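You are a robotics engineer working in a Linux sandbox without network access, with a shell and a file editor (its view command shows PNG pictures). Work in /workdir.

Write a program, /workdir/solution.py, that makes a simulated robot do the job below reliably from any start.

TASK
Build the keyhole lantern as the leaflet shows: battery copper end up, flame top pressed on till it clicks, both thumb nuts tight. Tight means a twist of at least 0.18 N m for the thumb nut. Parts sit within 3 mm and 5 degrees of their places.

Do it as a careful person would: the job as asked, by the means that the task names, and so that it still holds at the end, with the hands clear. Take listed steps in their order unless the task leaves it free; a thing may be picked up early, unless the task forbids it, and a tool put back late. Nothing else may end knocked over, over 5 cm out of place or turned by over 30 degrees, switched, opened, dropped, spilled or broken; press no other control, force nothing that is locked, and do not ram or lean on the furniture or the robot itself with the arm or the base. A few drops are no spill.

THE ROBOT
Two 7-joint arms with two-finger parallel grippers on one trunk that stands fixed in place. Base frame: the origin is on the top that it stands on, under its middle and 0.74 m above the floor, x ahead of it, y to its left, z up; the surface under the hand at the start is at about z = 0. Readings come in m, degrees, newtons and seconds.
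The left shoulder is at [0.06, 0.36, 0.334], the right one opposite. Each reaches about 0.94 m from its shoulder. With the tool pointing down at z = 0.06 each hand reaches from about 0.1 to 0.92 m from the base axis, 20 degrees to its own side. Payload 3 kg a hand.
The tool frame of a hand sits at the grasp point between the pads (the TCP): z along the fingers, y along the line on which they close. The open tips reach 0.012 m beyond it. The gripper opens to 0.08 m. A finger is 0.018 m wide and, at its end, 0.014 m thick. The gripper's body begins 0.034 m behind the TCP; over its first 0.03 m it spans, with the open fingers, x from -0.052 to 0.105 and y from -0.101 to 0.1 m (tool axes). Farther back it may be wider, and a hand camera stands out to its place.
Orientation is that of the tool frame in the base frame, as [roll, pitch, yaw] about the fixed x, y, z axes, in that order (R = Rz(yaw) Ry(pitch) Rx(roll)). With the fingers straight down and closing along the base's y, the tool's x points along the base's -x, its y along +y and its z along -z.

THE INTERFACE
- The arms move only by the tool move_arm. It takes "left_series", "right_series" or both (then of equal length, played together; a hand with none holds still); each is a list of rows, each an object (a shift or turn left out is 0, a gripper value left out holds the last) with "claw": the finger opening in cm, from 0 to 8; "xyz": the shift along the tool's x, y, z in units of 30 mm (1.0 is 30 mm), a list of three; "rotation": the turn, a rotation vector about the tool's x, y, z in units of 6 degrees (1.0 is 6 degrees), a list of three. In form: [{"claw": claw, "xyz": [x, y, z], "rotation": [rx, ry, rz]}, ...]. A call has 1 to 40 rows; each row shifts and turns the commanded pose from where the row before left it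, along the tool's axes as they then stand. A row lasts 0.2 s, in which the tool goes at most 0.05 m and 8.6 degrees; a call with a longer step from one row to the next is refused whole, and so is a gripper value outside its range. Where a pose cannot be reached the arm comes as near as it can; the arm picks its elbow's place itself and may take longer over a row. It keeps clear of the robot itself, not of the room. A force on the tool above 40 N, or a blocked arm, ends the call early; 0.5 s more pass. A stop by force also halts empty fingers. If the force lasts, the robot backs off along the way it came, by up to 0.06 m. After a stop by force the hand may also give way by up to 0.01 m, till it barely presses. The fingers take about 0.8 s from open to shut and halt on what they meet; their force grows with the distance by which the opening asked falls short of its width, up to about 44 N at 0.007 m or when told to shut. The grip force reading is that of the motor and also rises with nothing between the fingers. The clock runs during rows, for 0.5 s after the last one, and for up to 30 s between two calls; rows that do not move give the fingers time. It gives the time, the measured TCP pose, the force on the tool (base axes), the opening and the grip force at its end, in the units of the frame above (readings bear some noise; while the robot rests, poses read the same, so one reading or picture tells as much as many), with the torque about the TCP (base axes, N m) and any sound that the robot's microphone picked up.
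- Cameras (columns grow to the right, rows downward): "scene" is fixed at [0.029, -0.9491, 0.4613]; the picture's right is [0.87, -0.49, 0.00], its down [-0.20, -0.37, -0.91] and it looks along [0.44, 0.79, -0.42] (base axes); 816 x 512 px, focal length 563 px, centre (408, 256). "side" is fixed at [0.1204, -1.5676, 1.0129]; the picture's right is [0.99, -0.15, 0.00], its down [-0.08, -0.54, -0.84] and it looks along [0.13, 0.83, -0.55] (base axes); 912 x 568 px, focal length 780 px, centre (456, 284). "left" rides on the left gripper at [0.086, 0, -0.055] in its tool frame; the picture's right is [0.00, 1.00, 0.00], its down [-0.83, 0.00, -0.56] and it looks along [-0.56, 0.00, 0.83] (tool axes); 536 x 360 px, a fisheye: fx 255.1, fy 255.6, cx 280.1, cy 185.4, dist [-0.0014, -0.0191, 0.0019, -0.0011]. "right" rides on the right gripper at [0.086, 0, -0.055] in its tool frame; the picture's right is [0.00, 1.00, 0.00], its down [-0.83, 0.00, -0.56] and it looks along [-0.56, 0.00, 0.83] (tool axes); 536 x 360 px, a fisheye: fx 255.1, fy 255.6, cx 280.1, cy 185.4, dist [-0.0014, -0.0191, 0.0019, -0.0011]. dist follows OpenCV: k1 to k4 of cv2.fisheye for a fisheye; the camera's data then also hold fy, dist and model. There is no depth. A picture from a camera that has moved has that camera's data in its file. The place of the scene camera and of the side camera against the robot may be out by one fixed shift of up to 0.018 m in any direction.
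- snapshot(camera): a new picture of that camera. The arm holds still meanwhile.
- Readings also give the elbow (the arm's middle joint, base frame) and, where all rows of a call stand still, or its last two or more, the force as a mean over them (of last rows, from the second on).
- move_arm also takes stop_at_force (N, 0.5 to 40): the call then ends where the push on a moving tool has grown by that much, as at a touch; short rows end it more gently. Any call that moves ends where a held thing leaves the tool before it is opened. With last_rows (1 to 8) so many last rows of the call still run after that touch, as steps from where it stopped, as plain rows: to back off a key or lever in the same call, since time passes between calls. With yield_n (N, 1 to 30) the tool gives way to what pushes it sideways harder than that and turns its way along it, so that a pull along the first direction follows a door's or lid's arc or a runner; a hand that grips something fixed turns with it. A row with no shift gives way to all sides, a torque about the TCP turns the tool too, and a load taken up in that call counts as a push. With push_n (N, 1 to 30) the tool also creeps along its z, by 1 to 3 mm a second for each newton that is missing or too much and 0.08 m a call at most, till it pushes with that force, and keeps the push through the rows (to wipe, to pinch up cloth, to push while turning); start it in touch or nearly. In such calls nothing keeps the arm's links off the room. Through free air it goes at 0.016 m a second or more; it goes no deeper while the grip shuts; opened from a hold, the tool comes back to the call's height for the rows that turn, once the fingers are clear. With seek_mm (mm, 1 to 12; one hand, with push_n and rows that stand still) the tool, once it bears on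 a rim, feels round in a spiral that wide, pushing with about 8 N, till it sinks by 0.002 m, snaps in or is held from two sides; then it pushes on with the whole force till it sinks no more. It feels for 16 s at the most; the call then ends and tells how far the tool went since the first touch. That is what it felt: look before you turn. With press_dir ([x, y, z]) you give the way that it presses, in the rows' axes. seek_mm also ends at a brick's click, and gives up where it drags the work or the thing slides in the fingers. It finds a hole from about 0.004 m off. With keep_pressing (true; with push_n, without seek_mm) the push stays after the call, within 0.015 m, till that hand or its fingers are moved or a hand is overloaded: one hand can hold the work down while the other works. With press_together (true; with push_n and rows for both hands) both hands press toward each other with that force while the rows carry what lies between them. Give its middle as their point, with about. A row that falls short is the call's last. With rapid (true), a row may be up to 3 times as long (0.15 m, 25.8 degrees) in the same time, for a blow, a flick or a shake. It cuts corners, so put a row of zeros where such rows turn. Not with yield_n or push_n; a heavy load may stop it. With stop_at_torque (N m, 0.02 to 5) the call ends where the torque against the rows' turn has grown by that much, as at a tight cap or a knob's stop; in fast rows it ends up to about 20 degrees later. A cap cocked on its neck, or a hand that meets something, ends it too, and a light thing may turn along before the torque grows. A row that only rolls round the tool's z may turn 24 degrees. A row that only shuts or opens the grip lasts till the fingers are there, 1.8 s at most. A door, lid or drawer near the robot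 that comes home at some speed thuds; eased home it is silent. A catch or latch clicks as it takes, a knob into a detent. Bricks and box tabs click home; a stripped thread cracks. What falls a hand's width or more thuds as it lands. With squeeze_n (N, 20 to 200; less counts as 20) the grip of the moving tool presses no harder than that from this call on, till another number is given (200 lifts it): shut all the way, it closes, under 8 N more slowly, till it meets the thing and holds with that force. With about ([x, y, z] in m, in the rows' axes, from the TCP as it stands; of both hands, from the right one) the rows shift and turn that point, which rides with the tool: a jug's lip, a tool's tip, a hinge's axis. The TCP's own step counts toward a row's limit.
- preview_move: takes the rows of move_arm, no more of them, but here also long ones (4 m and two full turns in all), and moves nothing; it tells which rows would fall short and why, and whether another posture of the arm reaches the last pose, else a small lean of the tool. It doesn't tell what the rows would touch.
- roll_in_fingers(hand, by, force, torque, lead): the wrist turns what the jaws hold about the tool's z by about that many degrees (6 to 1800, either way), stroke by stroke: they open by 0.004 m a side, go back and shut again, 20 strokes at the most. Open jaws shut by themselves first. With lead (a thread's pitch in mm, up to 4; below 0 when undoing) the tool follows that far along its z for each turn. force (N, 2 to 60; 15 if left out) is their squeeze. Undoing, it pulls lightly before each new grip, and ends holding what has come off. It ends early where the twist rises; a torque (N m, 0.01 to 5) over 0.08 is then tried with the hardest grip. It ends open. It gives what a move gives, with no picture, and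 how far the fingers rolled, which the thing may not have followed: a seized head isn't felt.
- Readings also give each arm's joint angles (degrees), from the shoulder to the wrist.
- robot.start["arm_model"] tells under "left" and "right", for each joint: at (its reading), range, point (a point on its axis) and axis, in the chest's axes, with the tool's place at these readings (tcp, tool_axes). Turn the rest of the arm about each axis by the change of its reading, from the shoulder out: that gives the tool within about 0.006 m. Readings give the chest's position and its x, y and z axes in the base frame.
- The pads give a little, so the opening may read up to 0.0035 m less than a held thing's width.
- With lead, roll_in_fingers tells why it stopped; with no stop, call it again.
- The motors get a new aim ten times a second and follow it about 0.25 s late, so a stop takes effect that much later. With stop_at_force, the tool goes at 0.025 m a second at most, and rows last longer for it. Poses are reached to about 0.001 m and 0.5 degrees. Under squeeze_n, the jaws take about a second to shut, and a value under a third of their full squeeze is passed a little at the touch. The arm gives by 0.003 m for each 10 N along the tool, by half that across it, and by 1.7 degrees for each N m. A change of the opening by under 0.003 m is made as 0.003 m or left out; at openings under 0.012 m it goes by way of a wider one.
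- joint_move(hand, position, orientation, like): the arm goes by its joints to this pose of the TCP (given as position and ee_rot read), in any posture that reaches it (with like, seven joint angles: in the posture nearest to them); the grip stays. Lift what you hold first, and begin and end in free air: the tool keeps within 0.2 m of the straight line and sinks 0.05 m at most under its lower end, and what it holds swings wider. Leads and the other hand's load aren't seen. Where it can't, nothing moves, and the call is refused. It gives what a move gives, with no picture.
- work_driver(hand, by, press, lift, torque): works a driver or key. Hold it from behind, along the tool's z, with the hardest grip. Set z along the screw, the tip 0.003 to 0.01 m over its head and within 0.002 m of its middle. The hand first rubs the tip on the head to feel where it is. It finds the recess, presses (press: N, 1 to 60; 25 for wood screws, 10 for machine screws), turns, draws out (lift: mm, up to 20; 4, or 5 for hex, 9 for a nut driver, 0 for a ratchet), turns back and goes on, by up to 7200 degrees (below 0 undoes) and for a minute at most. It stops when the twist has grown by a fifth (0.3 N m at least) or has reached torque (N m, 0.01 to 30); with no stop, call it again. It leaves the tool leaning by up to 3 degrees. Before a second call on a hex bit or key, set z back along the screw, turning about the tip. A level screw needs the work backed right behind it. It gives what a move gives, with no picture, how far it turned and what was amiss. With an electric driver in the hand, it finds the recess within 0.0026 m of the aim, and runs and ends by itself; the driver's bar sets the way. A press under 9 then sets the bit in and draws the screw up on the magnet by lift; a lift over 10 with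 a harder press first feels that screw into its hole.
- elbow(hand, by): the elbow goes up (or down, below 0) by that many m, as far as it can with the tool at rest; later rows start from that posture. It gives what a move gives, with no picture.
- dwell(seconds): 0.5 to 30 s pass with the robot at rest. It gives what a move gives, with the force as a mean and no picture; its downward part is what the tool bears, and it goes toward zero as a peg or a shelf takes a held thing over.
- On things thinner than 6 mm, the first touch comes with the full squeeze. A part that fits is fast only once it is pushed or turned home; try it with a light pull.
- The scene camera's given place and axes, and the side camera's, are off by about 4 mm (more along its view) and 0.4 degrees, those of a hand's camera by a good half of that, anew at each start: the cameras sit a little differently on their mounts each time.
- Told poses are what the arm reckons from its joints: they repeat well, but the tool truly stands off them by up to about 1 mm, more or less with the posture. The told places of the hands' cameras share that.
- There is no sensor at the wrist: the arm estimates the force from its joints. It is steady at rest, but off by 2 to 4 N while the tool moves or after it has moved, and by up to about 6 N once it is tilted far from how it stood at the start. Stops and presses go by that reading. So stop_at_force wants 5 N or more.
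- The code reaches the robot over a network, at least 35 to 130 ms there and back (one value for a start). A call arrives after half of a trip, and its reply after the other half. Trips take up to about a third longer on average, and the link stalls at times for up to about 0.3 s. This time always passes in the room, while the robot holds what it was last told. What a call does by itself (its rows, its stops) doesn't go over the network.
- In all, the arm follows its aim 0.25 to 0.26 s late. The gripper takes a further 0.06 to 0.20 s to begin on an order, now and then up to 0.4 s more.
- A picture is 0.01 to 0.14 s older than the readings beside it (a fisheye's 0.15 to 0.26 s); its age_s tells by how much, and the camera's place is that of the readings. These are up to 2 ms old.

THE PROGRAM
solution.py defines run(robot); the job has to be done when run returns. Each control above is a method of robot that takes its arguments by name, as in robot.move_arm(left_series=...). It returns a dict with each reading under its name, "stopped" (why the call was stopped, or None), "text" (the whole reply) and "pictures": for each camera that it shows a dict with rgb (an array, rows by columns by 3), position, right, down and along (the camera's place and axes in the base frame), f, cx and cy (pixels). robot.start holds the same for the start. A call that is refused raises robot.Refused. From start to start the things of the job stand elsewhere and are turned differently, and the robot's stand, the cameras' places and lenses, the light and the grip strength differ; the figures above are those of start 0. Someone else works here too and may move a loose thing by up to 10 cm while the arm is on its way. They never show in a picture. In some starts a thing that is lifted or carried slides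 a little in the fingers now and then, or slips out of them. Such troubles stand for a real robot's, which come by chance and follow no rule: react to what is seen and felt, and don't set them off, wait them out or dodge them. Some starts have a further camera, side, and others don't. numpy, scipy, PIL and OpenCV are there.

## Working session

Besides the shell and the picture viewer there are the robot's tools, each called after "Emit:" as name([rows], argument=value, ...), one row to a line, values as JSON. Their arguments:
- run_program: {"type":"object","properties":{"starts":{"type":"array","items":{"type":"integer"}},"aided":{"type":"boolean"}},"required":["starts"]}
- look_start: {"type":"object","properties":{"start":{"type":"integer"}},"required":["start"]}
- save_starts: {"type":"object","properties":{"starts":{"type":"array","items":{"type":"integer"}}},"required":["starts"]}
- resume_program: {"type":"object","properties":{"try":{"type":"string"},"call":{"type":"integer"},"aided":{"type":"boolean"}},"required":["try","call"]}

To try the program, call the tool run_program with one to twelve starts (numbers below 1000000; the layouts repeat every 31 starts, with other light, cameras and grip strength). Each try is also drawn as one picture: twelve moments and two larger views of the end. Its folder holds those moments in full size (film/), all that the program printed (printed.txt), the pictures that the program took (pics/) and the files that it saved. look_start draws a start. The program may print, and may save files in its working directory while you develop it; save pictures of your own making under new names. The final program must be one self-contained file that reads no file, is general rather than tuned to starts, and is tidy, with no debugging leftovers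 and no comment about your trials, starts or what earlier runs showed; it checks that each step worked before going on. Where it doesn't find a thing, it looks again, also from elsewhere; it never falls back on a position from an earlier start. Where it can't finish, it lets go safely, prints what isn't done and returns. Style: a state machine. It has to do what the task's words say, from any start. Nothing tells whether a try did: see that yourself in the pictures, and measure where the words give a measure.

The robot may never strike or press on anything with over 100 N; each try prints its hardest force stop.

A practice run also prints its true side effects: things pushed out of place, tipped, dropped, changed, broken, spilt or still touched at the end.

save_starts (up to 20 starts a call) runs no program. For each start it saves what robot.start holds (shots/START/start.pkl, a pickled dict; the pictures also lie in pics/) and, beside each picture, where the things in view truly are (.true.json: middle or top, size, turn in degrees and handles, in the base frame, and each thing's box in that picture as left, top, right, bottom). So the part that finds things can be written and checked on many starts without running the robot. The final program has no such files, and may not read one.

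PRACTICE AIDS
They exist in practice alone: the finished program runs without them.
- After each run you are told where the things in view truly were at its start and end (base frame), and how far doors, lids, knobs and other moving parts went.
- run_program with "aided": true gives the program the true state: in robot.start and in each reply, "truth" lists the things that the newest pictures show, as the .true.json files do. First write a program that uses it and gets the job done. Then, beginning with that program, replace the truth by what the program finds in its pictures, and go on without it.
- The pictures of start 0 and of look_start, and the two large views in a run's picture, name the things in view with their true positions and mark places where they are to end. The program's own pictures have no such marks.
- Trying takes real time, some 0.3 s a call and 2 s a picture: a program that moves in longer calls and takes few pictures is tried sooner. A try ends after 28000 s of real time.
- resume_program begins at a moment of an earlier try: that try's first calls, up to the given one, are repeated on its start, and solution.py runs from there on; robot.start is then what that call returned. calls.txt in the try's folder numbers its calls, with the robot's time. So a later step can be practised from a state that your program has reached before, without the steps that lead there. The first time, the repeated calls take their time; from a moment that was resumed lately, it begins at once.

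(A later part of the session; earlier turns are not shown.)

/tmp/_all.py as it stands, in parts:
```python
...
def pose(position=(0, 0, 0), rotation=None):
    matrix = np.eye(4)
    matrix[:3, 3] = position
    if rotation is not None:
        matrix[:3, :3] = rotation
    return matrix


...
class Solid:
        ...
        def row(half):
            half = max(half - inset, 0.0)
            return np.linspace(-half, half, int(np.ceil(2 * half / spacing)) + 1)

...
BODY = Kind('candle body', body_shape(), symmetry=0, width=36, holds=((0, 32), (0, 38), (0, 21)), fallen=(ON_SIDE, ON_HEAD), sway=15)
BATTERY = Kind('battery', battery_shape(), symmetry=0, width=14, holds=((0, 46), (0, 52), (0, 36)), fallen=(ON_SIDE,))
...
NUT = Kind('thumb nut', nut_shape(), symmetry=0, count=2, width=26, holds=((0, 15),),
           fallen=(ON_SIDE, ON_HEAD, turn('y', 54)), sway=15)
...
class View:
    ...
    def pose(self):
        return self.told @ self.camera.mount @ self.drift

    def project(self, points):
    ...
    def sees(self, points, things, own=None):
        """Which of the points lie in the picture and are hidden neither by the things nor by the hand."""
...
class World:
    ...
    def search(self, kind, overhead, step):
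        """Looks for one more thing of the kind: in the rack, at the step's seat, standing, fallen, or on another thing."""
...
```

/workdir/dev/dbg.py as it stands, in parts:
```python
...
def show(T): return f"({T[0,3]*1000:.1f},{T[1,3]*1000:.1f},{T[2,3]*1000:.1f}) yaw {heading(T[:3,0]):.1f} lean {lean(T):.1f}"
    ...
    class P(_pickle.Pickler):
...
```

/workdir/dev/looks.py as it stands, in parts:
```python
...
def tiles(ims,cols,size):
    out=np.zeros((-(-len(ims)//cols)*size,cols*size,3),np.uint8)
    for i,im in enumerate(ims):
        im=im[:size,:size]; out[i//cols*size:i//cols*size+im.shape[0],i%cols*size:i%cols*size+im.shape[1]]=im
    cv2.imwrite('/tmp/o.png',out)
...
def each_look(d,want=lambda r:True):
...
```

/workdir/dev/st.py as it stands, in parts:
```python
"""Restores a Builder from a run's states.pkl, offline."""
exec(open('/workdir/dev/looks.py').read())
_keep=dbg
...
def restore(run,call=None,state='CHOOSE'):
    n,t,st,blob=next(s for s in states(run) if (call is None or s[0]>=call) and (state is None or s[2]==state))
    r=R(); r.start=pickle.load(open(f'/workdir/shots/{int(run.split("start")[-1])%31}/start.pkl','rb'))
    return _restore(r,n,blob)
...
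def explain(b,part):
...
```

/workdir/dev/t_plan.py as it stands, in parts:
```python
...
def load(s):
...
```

```bash
cd /workdir && python3 - <<'E'
import glob,re
for d in sorted(glob.glob('runs/03[3678]_start*')):
    out=[]; plan=''; n=0
    for l in open(d+'/log.txt'):
        w=l.split('] ',1)[-1].split()
        if not w: continue
        if w[0]=='plan': plan=' '.join(w[1:w.index(next(x for x in w if x in('left','right')))]); ln=w[-2]
        if w[0]=='width': g=w[2]; n+=1
        if w[0].isupper(): st=w[0] if w[0]!='TROUBLE' else st
        if w[0]=='TROUBLE' and not re.search('no way|PURPOSE|refused|not where|tight',l): out.append(f'#{n} {plan}({ln},{g}N)@{st}: {" ".join(w[1:])[:38]}')
    if out: print(d[5:],'; '.join(out)[:420])
E
grep -B3 -A3 -m1 "left the" runs/037_start13/log.txt | cut -c1-200
```

```text
033_start3 #19 thumb nut 1(180.0,22.1N)@CHECK: the thumb nut is not seen where it was; #21 thumb nut 2(180.0,21.9N)@ALIGN: the thumb nut met something above its ; #22 thumb nut 2(180.0,22.2N)@RETRY: the thumb nut 2 does not go in; #23 thumb nut 2(179.9,22.4N)@ALIGN: the thumb nut met something above its ; #24 thumb nut 2(179.5,21.8N)@ALIGN: the thumb nut met something above its ; #25 thumb nut 2(180.0,21.3N)@ALIGN: the thumb nu
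033_start7 #19 thumb nut 2(180.0,29.7N)@RETRY: the thumb nut 2 does not go in; #20 thumb nut 2(179.9,29.8N)@ALIGN: the thumb nut met something above its ; #21 thumb nut 2(179.9,29.6N)@ALIGN: the thumb nut met something above its ; #22 thumb nut 2(180.0,30.4N)@RETRY: the thumb nut 2 does not go in; #23 thumb nut 2(180.0,30.1N)@ALIGN: the thumb nut met something above its ; #24 thumb nut 2(179.9,29.7N)@RETRY: the thumb nut 2 does
036_start1 #21 thumb nut(150.0,23.7N)@GRASP: stopped in row 9 (left hand): the held; #22 thumb nut(165.0,23.4N)@GRASP: stopped in row 5 (left hand): the held; #23 thumb nut(165.0,23.6N)@GRASP: the fingers did not close on the thumb; #24 thumb nut(165.0,24.3N)@GRASP: the fingers did not close on the thumb; #25 thumb nut(165.0,23.7N)@GRASP: the fingers did not close on the thumb; #26 thumb nut(165.0,23.2N)@GRASP: the fingers did 
036_start12 #0 dish(127.5,36.6N)@APPROACH: no free way for the arm; #0 dish(127.5,36.6N)@APPROACH: no free way for the arm; #0 dish(127.5,36.6N)@APPROACH: no free way for the arm; #0 dish(127.5,36.6N)@APPROACH: no free way for the arm; #0 dish(127.5,36.6N)@APPROACH: no free way for the arm; #0 dish(127.5,36.6N)@APPROACH: no free way for the arm; #0 dish(127.5,36.6N)@APPROACH: no free way for the arm; #0 dish(127.5,36.6N)@APPROAC
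036_start6 #20 thumb nut 2(172.5,27.8N)@SCREW: the thumb nut 2 has left its rod
037_start1 #20 thumb nut(150.0,23.9N)@GRASP: stopped in row 6 (left hand): the held
037_start13 #9 post 3(165.0,45.6N)@GRASP: stopped in row 4 (left hand): the held; #19 thumb nut 2(172.5,45.1N)@GRASP: stopped in row 5 (left hand): the held
037_start4 #18 handle(180.0,41.0N)@GRASP: stopped in row 4 (right hand): the hel
037_start8 #4 battery(180.0,27.7N)@GRASP: stopped in row 9 (right hand): the hel; #5 battery(135.0,28.2N)@GRASP: stopped in row 5 (right hand): the hel; #20 thumb nut(165.0,27.8N)@CARRY: stopped (right hand): the held thing l; #24 thumb nut 2(180.0,27.8N)@GRASP: stopped in row 4 (right hand): the hel; #25 thumb nut 2(180.0,28.1N)@GRASP: stopped in row 6 (right hand): the hel
038_start18 #8 battery(150.0,35.5N)@GRASP: the hand met something on its way to t
038_start19 #6 post 3(163.9,30.7N)@GRASP: the hand met something on its way to t
038_start21 #6 amber tube(180.0,40.5N)@GRASP: stopped in row 6 (left hand): the held; #17 panel 3(180.0,40.3N)@GRASP: stopped in row 4 (right hand): the hel; #19 panel 4(176.0,40.3N)@GRASP: stopped in row 4 (left hand): the held
[344 526s]    located [-0.01 -0.05  0.06 -0.01  0.01 -0.13] 0.58 
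[346 528s]    width 0.024 45.6 [2.1 0.  1.7]
[346 528s]    gripped [-0.    0.06 -0.51 -0.12  0.01  0.01] 
[347 529s]    stopped: stopped in row 4 (left hand): the held thing left the tool; the commanded pose is now the measured one
[347 529s] TROUBLE stopped in row 4 (left hand): the held thing left the tool; the commanded pose is now the measured one
[347 529s] RECOVER post
[349 532s] SURVEY 
```

```bash
cd /workdir && cat > dev/near.py <<'E'
"""usage: near.py 'RUN x y z [half] [lastcall]'... : the nearest of the last survey's views of a place, three a row."""
exec(open('/workdir/dev/looks.py').read())
import sys
ims=[]
for a in sys.argv[1:]:
    run,*n=a.split(); n=list(map(float,n)); P=np.array([n[:3]])/1000; half=int(n[3]) if len(n)>3 else 60
    calls=[r['call'] for r in pickle.load(open(f'runs/{run}/looks.pkl','rb')) if r['state']=='SURVEY' and r['call']<=(n[4] if len(n)>4 else 1e9)][-10:]
    rs=[r for r in each_look(f'runs/{run}',lambda r:r['call'] in calls) if r['view'].sees(P,[])[0]]
    rs=sorted(rs,key=lambda r:np.linalg.norm(r['view'].pose[:3,3]-P[0]))[:3]
    for r in rs:
        v=r['view']; px=v.project(P[0]).astype(int)
        im=np.clip(v.rgb*1.2,0,255).astype(np.uint8)[...,::-1]; im=np.pad(im,((half,half),(half,half),(0,0)))[px[1]:px[1]+2*half,px[0]:px[0]+2*half]
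        im=cv2.resize(im,(250,250),interpolation=cv2.INTER_CUBIC); cv2.putText(im,f"{run} {r['call']}",(4,14),0,0.5,(0,255,255)); ims.append(im)
    ims+=[np.zeros((250,250,3),np.uint8)]*(3-len(rs))
tiles(ims,6 if len(ims)>3 else 3,250)
E
python3 dev/near.py '038_start3 564 -263 7' '038_start18 306 -201 7' '038_start22 94 -242 18' '038_start19 539 453 60 90' '038_start20 480 300 30 130' '038_start6 245 -361 9'; for s in 3 18 22 19; do echo "=== $s"; grep -E "plan |TROUBLE|place " runs/038_start$s/log.txt | sed -E 's/ +/ /g' | cut -c1-120 | grep -v "no way" | head -32; done
```

```text
=== 3
[42 54s] plan dish left (197.6,-31.1,17.8) yaw -22.7 lean 172.5 5.4
[61 111s] TROUBLE DROPPED ON PURPOSE
[98 156s] plan dish left (192.9,-26.4,18.2) yaw -7.6 lean 172.5 5.4
[116 201s] place (340.5,135.4,36.2) yaw 106.4 lean 172.7 4.2
[132 220s] plan candle body left (82.1,-152.8,39.1) yaw 135.0 lean 172.5 5.9
[147 244s] TROUBLE DROPPED ON PURPOSE
[184 291s] plan candle body right (360.1,-400.6,20.8) yaw -46.2 lean 150.0 10.7
[198 324s] place (419.6,-403.2,31.6) yaw 82.5 lean 120.1 0.4
[214 347s] plan candle body right (420.2,-400.3,31.8) yaw 180.0 lean 180.0 1.0
[227 365s] place (340.8,135.1,53.7) yaw -66.1 lean 179.9 0.6
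[244 386s] plan battery left (244.6,-214.1,47.9) yaw 52.5 lean 172.5 2.0
[265 422s] TROUBLE DROPPED ON PURPOSE
[302 468s] plan amber tube left (123.1,-244.9,87.0) yaw 67.5 lean 150.0 4.6
[311 509s] plan amber tube left (123.1,-244.9,87.0) yaw 52.5 lean 150.0 5.6
[326 547s] TROUBLE DROPPED ON PURPOSE
[363 592s] plan amber tube left (146.5,-220.0,86.1) yaw 75.0 lean 165.0 1.9
[382 645s] place (439.9,-360.3,86.1) yaw 75.0 lean 164.9 0.1
[399 666s] plan battery left (216.7,-259.0,14.2) yaw 57.5 lean 172.5 47.3
[412 698s] place (570.3,-262.8,14.9) yaw 165.0 lean 172.4 20.2
[428 717s] plan battery right (580.7,-264.3,13.5) yaw 164.9 lean 180.0 40.9
[446 757s] place (516.7,-227.2,13.6) yaw -142.5 lean 179.9 19.2
[462 775s] plan battery left (515.6,-224.7,15.2) yaw -141.9 lean 165.0 35.2
[479 815s] place (540.9,-267.9,15.3) yaw 22.5 lean 164.8 19.5
[479 815s] place (539.5,-262.7,15.3) yaw 7.5 lean 164.8 19.6
[479 815s] place (539.5,-257.3,15.3) yaw -7.5 lean 164.8 20.5
[479 815s] place (540.9,-252.1,15.3) yaw -22.5 lean 164.8 22.5
[479 815s] place (565.4,-240.0,15.3) yaw -105.0 lean 164.8 52.6
[495 836s] TROUBLE the battery is not where it was
=== 18
[42 54s] plan dish right (324.1,-428.3,19.2) yaw -22.6 lean 165.0 1.4
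[57 103s] TROUBLE DROPPED ON PURPOSE
[95 151s] plan dish right (336.0,-433.4,18.6) yaw -22.5 lean 172.5 6.6
[108 182s] place (271.9,-75.7,36.0) yaw -58.6 lean 172.3 8.3
[124 202s] plan candle body right (368.2,-521.2,32.2) yaw 120.0 lean 180.0 0.9
[139 224s] TROUBLE DROPPED ON PURPOSE
[177 271s] plan candle body right (429.6,-610.0,16.4) yaw 30.0 lean 135.0 28.4
[191 319s] place (501.6,-576.1,21.5) yaw -112.5 lean 150.0 20.7
[207 341s] plan candle body right (503.9,-566.4,20.5) yaw -112.3 lean 135.0 8.2
[221 365s] place (499.4,-581.1,34.5) yaw -120.0 lean 142.4 1.1
[237 385s] plan candle body right (500.3,-579.9,32.2) yaw 120.0 lean 180.0 0.8
[250 406s] place (271.5,-75.5,54.6) yaw -118.6 lean 179.8 0.4
[267 427s] plan battery left (261.5,-257.6,48.5) yaw 52.5 lean 172.5 2.8
[286 459s] TROUBLE DROPPED ON PURPOSE
[431 736s] plan roof right (397.4,-272.0,26.8) yaw 96.9 lean 172.5 2.3
[444 783s] place (560.0,-580.0,27.0) yaw 90.0 lean 172.6 0.1
[460 802s] plan battery right (316.3,-201.4,16.4) yaw 16.4 lean 150.0 30.5
[471 829s] TROUBLE the hand met something on its way to the battery
=== 22
[42 53s] plan dish right (214.9,61.7,18.0) yaw -135.2 lean 172.5 5.5
[57 102s] TROUBLE DROPPED ON PURPOSE
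[96 151s] plan dish right (231.5,78.3,18.3) yaw -105.1 lean 172.5 5.7
[109 184s] place (308.9,216.7,36.5) yaw -60.3 lean 172.3 5.6
[125 204s] plan candle body left (112.5,-195.4,32.9) yaw 45.0 lean 172.5 3.9
[146 244s] TROUBLE DROPPED ON PURPOSE
[183 288s] plan candle body right (93.9,-242.4,23.0) yaw -105.0 lean 127.5 34.1
[186 321s] plan candle body left (93.9,-242.4,23.0) yaw -120.0 lean 127.5 39.0
[194 366s] plan candle body right (93.9,-242.4,23.0) yaw -120.0 lean 127.5 39.4
[202 412s] plan candle body right (93.9,-242.4,23.0) yaw -90.0 lean 127.5 40.9
[205 443s] plan candle body left (93.9,-242.4,16.4) yaw 67.5 lean 150.0 41.9
[213 489s] plan candle body left (93.9,-242.4,23.0) yaw -135.0 lean 127.5 47.8
[216 525s] plan candle body right (93.9,-242.4,23.0) yaw -135.0 lean 127.5 48.6
[263 650s] plan candle body right (93.6,-242.1,22.9) yaw -105.0 lean 127.5 33.9
[266 684s] plan candle body left (93.6,-242.1,22.9) yaw -120.0 lean 127.5 38.5
[274 730s] plan candle body right (93.6,-242.1,22.9) yaw -120.0 lean 127.5 38.9
[282 776s] plan candle body right (93.6,-242.1,22.9) yaw -90.0 lean 127.5 40.0
[285 808s] plan candle body left (93.6,-242.1,16.2) yaw 67.5 lean 150.0 41.1
[293 854s] plan candle body left (93.6,-242.1,22.9) yaw -135.0 lean 127.5 46.1
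[296 890s] plan candle body right (93.6,-242.1,22.9) yaw -135.0 lean 127.5 46.9
[340 1010s] plan candle body right (93.8,-242.4,23.1) yaw -105.0 lean 127.5 34.1
[343 1044s] plan candle body left (93.8,-242.4,23.1) yaw -120.0 lean 127.5 39.1
[351 1090s] plan candle body right (93.8,-242.4,23.1) yaw -120.0 lean 127.5 39.5
[359 1135s] plan candle body right (93.8,-242.4,23.1) yaw -90.0 lean 127.5 40.9
[362 1167s] plan candle body left (93.8,-242.4,16.4) yaw 67.5 lean 150.0 41.9
[370 1214s] plan candle body left (93.8,-242.4,23.1) yaw -135.0 lean 127.5 47.9
[373 1250s] plan candle body right (93.8,-242.4,23.1) yaw -135.0 lean 127.5 48.7
[417 1372s] plan candle body right (94.0,-242.5,23.0) yaw -105.0 lean 127.5 34.2
[420 1405s] plan candle body left (94.0,-242.5,22.9) yaw -119.9 lean 127.4 39.1
[428 1451s] plan candle body right (94.0,-242.5,22.8) yaw -119.7 lean 127.3 39.1
[436 1496s] plan candle body right (94.0,-242.5,22.2) yaw -90.1 lean 126.8 39.0
[439 1528s] plan candle body left (94.0,-242.5,20.7) yaw -131.7 lean 125.5 38.6
=== 19
[42 55s] plan post 1 left (451.9,455.9,141.9) yaw 166.6 lean 180.0 0.9
[60 109s] TROUBLE DROPPED ON PURPOSE
[96 151s] plan post 1 left (530.1,437.2,142.4) yaw -102.4 lean 172.5 1.1
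[114 191s] TROUBLE DROPPED ON PURPOSE
[150 234s] plan post 1 left (466.2,513.9,141.3) yaw 167.0 lean 180.0 0.9
[168 288s] TROUBLE DROPPED ON PURPOSE
[204 330s] plan post 1 left (452.0,455.5,142.7) yaw -102.6 lean 172.5 1.1
[220 383s] place (369.9,124.0,139.6) yaw 79.2 lean 172.6 0.5
[236 405s] plan handle right (496.9,149.9,54.1) yaw 74.2 lean 164.2 12.4
[253 449s] place (540.3,-360.0,54.4) yaw -180.0 lean 172.3 0.3
[270 471s] plan post 2 left (465.3,513.3,141.8) yaw -104.0 lean 180.0 0.6
[285 494s] place (387.7,215.8,137.7) yaw 169.2 lean 179.8 0.2
[301 514s] plan post 3 left (547.4,511.3,143.2) yaw 163.8 lean 163.9 2.6
[309 526s] TROUBLE the hand met something on its way to the post
[345 570s] plan post 3 left (543.5,495.5,144.8) yaw 76.0 lean 150.0 3.3
[361 625s] place (295.0,233.6,141.1) yaw 79.2 lean 150.1 0.7
```

View /tmp/o.png

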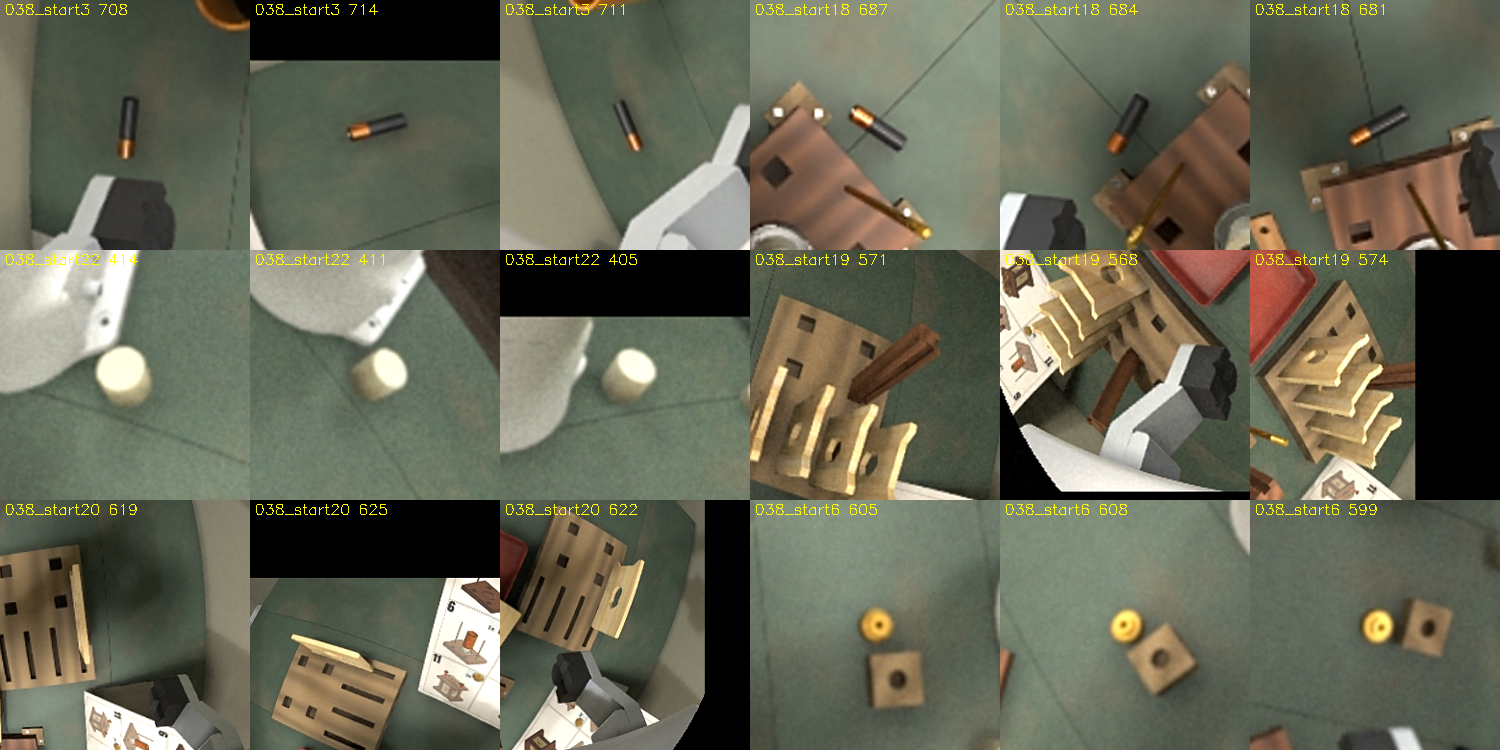

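```bash
cd /workdir && cat > /tmp/a.py <<'E'
exec(open('/workdir/dev/st.py').read())
for run,call,kind in (('6',423,NUT),('18',300,BATTERY),('22',183,BODY)):
    b=restore('runs/038_start'+run,call); print('==',run,[(t.kind.name,show(t.pose)) for t in b.world.loose if t.kind is kind])
    for p in b.world.loose:
        if p.kind is kind: explain(b,p)
E
python3 /tmp/a.py 2>&1 | awk '/==/{n=0} {k=$1" "$2; if(!(k in s)||/==/){print; s[k]=1}} /==/{delete s}' | cut -c1-170; sed -n '/^\[460 /,/^\[472 /p' runs/038_start18/log.txt | grep -vE "search|merits|stock|mounts" | cut -c1-170;  sed -n '/^\[183 /,/^\[214 /p' runs/038_start22/log.txt | grep -E "refused|preview" | cut -c1-330; sed -n '/^def base_shape/,/^$/p;/^def hand_shape/,/^$/p;/^def panel_shape/,/^$/p;/^def stand_shape/,/^$/p' src/20_shapes.py
```

```text
== 6 [('thumb nut', '(244.4,-361.8,17.3) yaw -0.0 lean 180.0')]
left 38 [ 14. 163.  -4.  20. 315.] stages [20. -4. -4.] slack 7.0 hand 1.4 (244.4,-361.8,17.5) yaw -97.5 lean 142.5
left 30 [ 13. 124.  -5.  -3. 349.] stages [ 0. -5. -5.] slack 38.0 hand 0.8 (244.4,-361.8,17.4) yaw 82.5 lean 150.0
left 22 [ 15. 114.  -3. -16. 360.] stages [-10. -16.  -3.] slack 44.0 hand 2.2 (244.4,-361.8,17.1) yaw 75.0 lean 157.5
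left 23 [ 13. 114.  -6. -40. 358.] stages [-40.  -6.  -6.] slack 8.0 hand 0.3 (244.4,-361.8,17.1) yaw -90.0 lean 157.5
left 15 [ 17. 103. -10. -32. 362.] stages [-22. -32. -10.] slack 43.0 hand 17.1 (244.4,-361.8,16.5) yaw 67.5 lean 165.0
left 7 [ -1.  71. -28. -45. 361.] stages [-45. -35. -28.] slack 42.0 hand 1.3 (244.4,-361.8,15.6) yaw 127.5 lean 172.5
left 8 [ -1.  71. -28. -45. 361.] stages [-45. -35. -28.] slack 42.0 hand 1.3 (244.4,-361.8,15.6) yaw -52.5 lean 172.5
left 0 [  1. 106. -26. -55. 358.] stages [-55. -53. -23.] slack 3.0 hand 0.5 (244.4,-361.8,14.5) yaw -105.0 lean 180.0
right 53 [ 50. 315.  32. 443. 130.] stages [144.  32.  32.] slack 25.0 hand 12.1 (244.4,-361.8,17.0) yaw 120.0 lean 127.5
right 45 [ 34. 262.  16. 407. 113.] stages [109.  16.  16.] slack 8.0 hand 1.3 (244.4,-361.8,17.4) yaw 112.5 lean 135.0
== 18 [('battery', '(282.4,-211.7,7.1) yaw 22.7 lean 90.0')]
== 22 [('candle body', '(93.9,-242.4,41.6) yaw 0.0 lean 180.0')]
left 53 [ 27.  78.   7.   9. 322.] stages [9. 7. 7.] slack 39.0 hand 7.3 (93.9,-242.4,15.9) yaw -120.0 lean 127.5
left 45 [ 17. 121.  -4.  10. 331.] stages [50. -4. -4.] slack 57.0 hand 2.4 (93.9,-242.4,16.3) yaw -150.0 lean 135.0
left 38 [  8. 122. -10.   6. 346.] stages [ 25. -10. -10.] slack 54.0 hand 2.8 (93.9,-242.4,16.5) yaw -157.5 lean 142.5
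left 30 [ 22.  62.  11.   7. 313.] stages [ 7. 11. 11.] slack 20.0 hand 2.7 (93.9,-242.4,16.4) yaw 67.5 lean 150.0
left 22 [ 17.  53.   2.  -1. 328.] stages [-1.  2.  2.] slack 31.0 hand 2.3 (93.9,-242.4,16.0) yaw 67.5 lean 157.5
left 23 [ -6. 101. -21. -15. 348.] stages [-15. -21. -21.] slack 37.0 hand 2.3 (93.9,-242.4,16.0) yaw -157.5 lean 157.5
left 15 [ 12.  44.  -6.  -8. 333.] stages [-8. -6. -6.] slack 40.0 hand 1.8 (93.9,-242.4,15.4) yaw 67.5 lean 165.0
left 7 [  7.  41. -11. -13. 343.] stages [-13. -11. -11.] slack 49.0 hand 1.3 (93.9,-242.4,14.6) yaw 75.0 lean 172.5
left 8 [-23.  60. -20. -27. 348.] stages [-27. -20. -23.] slack 12.0 hand 1.3 (93.9,-242.4,14.6) yaw -150.0 lean 172.5
left 0 [  1.  48. -17. -23. 351.] stages [-23. -17. -17.] slack 59.0 hand 1.0 (93.9,-242.4,13.5) yaw 37.5 lean 180.0
right 53 [ 18.  56.  10. 234.  70.] stages [39. 10. 10.] slack 15.0 hand 7.3 (93.9,-242.4,15.9) yaw -105.0 lean 127.5
right 45 [ 18.  70.  -4. 251.  56.] stages [40. -4. -4.] slack 0.0 hand 2.4 (93.9,-242.4,16.3) yaw -105.0 lean 135.0
[460 802s] CHOOSE roof
[460 802s] plan battery right (316.3,-201.4,16.4) yaw 16.4 lean 150.0 30.5
[460 802s] APPROACH battery
[461 814s]    route 1 2.1
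[466 823s]    stances -12 1 (328.4,-195.7,7.0) yaw 19.2 lean 90.0
[466 823s]    leaning 0.28 0.8 (282.0,-211.4,6.9) yaw -158.1 lean 89.8
[466 823s]    located [-0.13 -0.1   0.24  7.04  0.21  0.01] 0.8 
[466 823s] GRASP battery
[470 828s]    located [-0.12 -0.   -0.11  0.1  -0.    0.  ] 0.81 
[471 829s]    stopped: stopped in row 2 (right hand): the force on the tool changed by as much as was asked; the commanded pose now l
[471 829s] TROUBLE the hand met something on its way to the battery
[471 829s] RECOVER battery
[473 832s] SURVEY 
[473 832s]    route 1 1.4
[475 837s] lookouts [ True  True  True  True  True]
[476 838s]    route 1 1.0
[479 841s]    route 1 0.8
[482 844s]    route 1 1.5
[485 848s]    route 1 1.0
[488 851s]    route 1 1.0
[491 854s]    route 5 2.0
[494 861s] lookouts [ True  True  True  True  True]
[495 863s]    route 1 0.9
[498 866s]    route 1 0.8
[501 868s]    route 1 1.1
[504 873s]    route 1 0.9
[507 876s]    route 1 1.0
[510 879s] CHOOSE 
[510 879s] TROUBLE no way found to bring the battery
[510 879s] RECOVER 
[510 879s] SURVEY 
[510 879s]    route 1 1.5
[512 905s] lookouts [ True  True False  True  True]
[513 906s]    route 1 1.1
[516 909s]    route 1 0.9
[519 912s]    route 1 1.2
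[523 917s]    route 1 1.1
[526 921s]    route 5 2.1
[529 928s] lookouts [ True  True False  True  True]
[530 929s]    route 1 1.0
[533 933s]    route 1 0.9
[536 936s]    route 1 1.2
[540 941s]    route 1 1.3
[543 945s] CHOOSE 
[543 945s] TROUBLE no way found to bring the battery
[543 945s] RECOVER 
[543 945s] SURVEY 
[543 945s]    route 5 2.2
[546 976s] lookouts [ True  True  True  True  True]
[547 977s]    route 1 0.9
[550 980s]    route 1 0.8
[553 983s]    route 1 1.1
[556 987s]    route 1 0.9
[559 990s]    route 1 1.0
[562 994s]    route 1 2.1
[564 999s] lookouts [ True  True  True  True  True]
[565 999s]    route 1 0.9
[568 1003s]    route 1 0.8
[571 1005s]    route 1 1.0
[574 1009s]    route 1 0.9
[577 1012s]    route 1 1.0
[580 1016s] CHOOSE 
[580 1016s] TROUBLE no way found to bring the battery
[580 1016s] RECOVER 
[580 1016s] SURVEY 
[580 1016s]    route 1 1.3
[582 1046s] lookouts [ True  True  True  True  True]
[583 1047s]    route 1 1.0
[586 1050s]    route 1 0.8
[589 1052s]    route 1 1.5
[592 1057s]    route 1 1.0
[595 1060s]    route 1 1.0
[598 1063s]    route 5 2.0
[601 1070s] lookouts [ True  True  True  True  True]
[602 1071s]    route 1 0.9
[605 1074s]    route 1 0.8
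[608 1077s]    route 1 1.1
[611 1081s]    route 1 0.9
[614 1084s]    route 1 1.0
[617 1087s]    leaning 0.54 0.54 (288.5,220.7,11.3) yaw -78.0 lean 0.2
[617 1087s]    stances 248 248 (288.2,220.5,12.0) yaw -77.8 lean 0.0
[617 1087s] CHOOSE 
[617 1087s] TROUBLE no way found to bring the battery
[617 1087s] RECOVER 
[617 1087s] SURVEY 
[617 1087s]    route 1 1.5
[619 1123s] lookouts [ True  True False  True  True]
[620 1124s]    route 1 1.0
[623 1127s]    route 1 0.9
[626 1130s]    route 1 1.2
[630 1135s]    route 1 1.1
[633 1139s]    route 5 2.1
[636 1146s] lookouts [ True  True False  True  True]
[637 1147s]    route 1 1.0
[640 1151s]    route 1 0.9
[643 1154s]    route 1 1.2
[647 1159s]    route 1 1.3
[650 1162s] CHOOSE 
[650 1162s] TROUBLE no way found to bring the battery
[650 1162s] RECOVER 
[650 1162s] SURVEY 
[650 1162s]    route 5 2.2
[653 1187s] lookouts [ True  True  True  True  True]
[654 1188s]    route 1 0.9
[657 1191s]    route 1 0.8
[660 1194s]    route 1 1.1
[663 1198s]    route 1 0.9
[666 1201s]    route 1 1.0
[669 1204s]    route 1 2.2
[671 1210s] lookouts [ True  True  True  True  True]
[672 1210s]    route 1 0.9
[675 1214s]    route 1 0.8
[678 1216s]    route 1 1.0
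[681 1220s]    route 1 0.9
[684 1223s]    route 1 1.0
[687 1227s] CHOOSE 
[687 1227s] TROUBLE no way found to bring the battery
[687 1227s] RECOVER 
[687 1227s] FINISH 
[687 1227s]    route 1 1.3
[186 321s]    preview: right hand would fall short: row 10 (row 10: the arm would meet the robot's body; short by 0.02 m and 0.0 degrees; no clear posture reaches the last pose from here; it does with the tool turned by [-12.0, -3.0, 8.0] degrees about the base axes)
[194 366s]    preview: left hand would fall short: row 7, 9 (row 7: the arm would meet the robot's body; short by 0.009 m and 0.0 degrees; no clear posture reaches the last pose from here; it does with the tool turned by [-5.0, -8.0, 12.0] degrees about the base axes)
[202 412s]    preview: right hand would fall short: row 7, 9 (row 7: the arm would meet the robot's body; short by 0.007 m and 0.0 degrees; no clear posture reaches the last pose from here; it does with the tool turned by [-5.0, -8.0, 12.0] degrees about the base axes)
[205 443s]    preview: right hand would fall short: row 5, 6, 7, 8, 9, 10 (row 5: the arm would meet the robot's body; short by 0.003 m and 0.0 degrees; no clear posture reaches the last pose from here; it does with the tool turned by [-15.0, 0.0, 0.0] degrees about the ba
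[213 489s]    preview: left hand would fall short: row 7, 8, 9 (row 7: the arm would meet the robot's body; short by 0.011 m and 0.0 degrees; no clear posture reaches the last pose from here; it does with the tool turned by [-13.0, -4.0, 5.0] degrees about the base axes)
def hand_shape(opening):
    camera = [box((28, 78), 14, (-102, -66)), box((74, 113), 32, (-86, -57)), box((86, 105), 32, (-57, -49))]
    return Shape(*jaws_shape(opening).solids, *camera, box(62, 204, (-122, -62)), box((-53, -28), 32, (-84, -46)),
                 drum(92, (-290, -105)), box(56, 184, (-158, -112)))

def stand_shape():
    """The column between the arms, and the arms' feet."""
    column = [drum(100, (0, 46)), box(50, 50, (46, 90)), box((-90, 77), 52, (88, 115)), box((-30, 48), 32, (115, 170)),
              box((-75, 15), 32, (170, 260)), box((-135, -25), 32, (260, 400))]
    feet = [solid for y in (-360, 360) for solid in (
        drum(140, (0, 80), x=60, y=y), drum(122, (80, 300), x=60, y=y), box((-95, 50), (y - 95, y + 95), (0, 100)))]
    return Shape(*column, *feet)

def base_shape():
    rods = [drum(5.5, (DECK, ROD_TOP), x=side * ROD_X) for side in SIDES]
    cleats = [box((i * 62, i * 108), (j * 38, j * 83), (0, 10)) for i in SIDES for j in SIDES]
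    shape = Shape(box(190, 140, (0, DECK), 'red wood'), *rods, *cleats).rectangle(190, 140, DECK).circle(60.5, DECK)
    for side in SIDES:
        shape.barrel(5.5, (DECK, 150), x=side * ROD_X).barrel(6, (162, ROD_TOP), x=side * ROD_X)
        shape.circle(6, ROD_TOP - 0.5, x=side * ROD_X)
        for end in SIDES:
            shape.rectangle(18.6, 18.6, DECK, side * SOCKET, end * SOCKET)
    return shape

def panel_shape():
    half = [(39.2, 2), (39.2, 128.1), (32.1, 128.1), (21.1, 118.1)]
    profile = half + [(-x, z) for x, z in reversed(half)]
    shape = Shape(box(78.4, 7.4, (0, 36), 'pale wood'), box(78.4, 7.4, (90, 118), 'pale wood'), box(78.4, 7.4, (36, 90)),
                  *(box((side * 32, side * 39.2), 7.4, (118, 128)) for side in SIDES))
    for side in SIDES:
        shape.path([(x, side * 3.7, z) for x, z in profile], closed=True)
    for x, z in profile:
        shape.path([(x, -3.7, z), (x, 0, z), (x, 3.7, z)])
    return shape
```

```bash
cd /workdir && cp -r src /tmp/src_038 && cat dev/edit.py && grep -n "open_for" src/*.py | cut -c1-60 | wc -l && sed -n '/^class Thing/,/^def /p' src/10_geometry.py | head -50 && grep -n "def tip_height" -A6 src/*.py && grep -n "def hand_down" -A4 src/*.py && grep -nE "^(import|from)" src/10_geometry.py; grep -E "^ *4(6[89]|7[01])" runs/038_start18/calls.txt | cut -c1-200
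```

```text
def sub(path, old, new, count=1):
    path='/workdir/src/'+path if '/' not in path else path
    s=open(path).read(); assert old in s, (path, old); open(path,'w').write(s.replace(old,new,count))
def between(path, first, last, new):
    """Replaces from the start of `first` up to the start of `last`."""
    path='/workdir/src/'+path if '/' not in path else path
    s=open(path).read(); a=s.index(first); b=s.index(last,a+1) if last else len(s); open(path,'w').write(s[:a]+new+s[b:])
11
class Thing:
    shape: Shape
    pose: np.ndarray
    kind: 'Kind' = None

    def hides(self, eye, points, grown):
        local = inverse(self.pose)
        eye, points = transform(local, eye), transform(local, points)
        hidden = self.shape.bounds.blocks(eye, points, grown)
        if hidden.any():
            hidden[hidden] = np.any([solid.blocks(eye, points[hidden], grown) for solid in self.shape.solids], axis=0)
        return hidden

    def points(self):
        return transform(self.pose, self.shape.skin)

    def gap(self, points):
        return self.shape.gap(transform(inverse(self.pose), points))
src/20_shapes.py:33:def tip_height(tool):
src/20_shapes.py-34-    return transform(tool, [(side * 9 * MM, 0, 12 * MM) for side in SIDES])[:, 2].min()
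src/20_shapes.py-35-
src/20_shapes.py-36-
src/20_shapes.py-37-DECK, ROD_X, ROD_TOP, SOCKET = 22.0, 78.0, 178.0, 47.0
src/20_shapes.py-38-
src/20_shapes.py-39-
src/10_geometry.py:95:def hand_down(yaw, pitch=0.0):
src/10_geometry.py-96-    """Fingers down, camera facing the heading yaw; pitch swings the fingers that way."""
src/10_geometry.py-97-    return turn('z', yaw) @ turn('y', 180.0 - pitch)
src/10_geometry.py-98-
src/10_geometry.py-99-
5:import itertools
6:from collections import Counter
7:from copy import copy
8:from dataclasses import dataclass, field, replace
9:from enum import Enum, auto
10:from functools import cache, cached_property, reduce
12:import cv2
13:import numpy as np
14:from scipy import ndimage
15:from scipy.spatial import cKDTree
16:from scipy.spatial.transform import Rotation
468 826.7 s move_arm
469 827.8 s dwell
470 827.8 s snapshot
471 829.1 s move_arm
```

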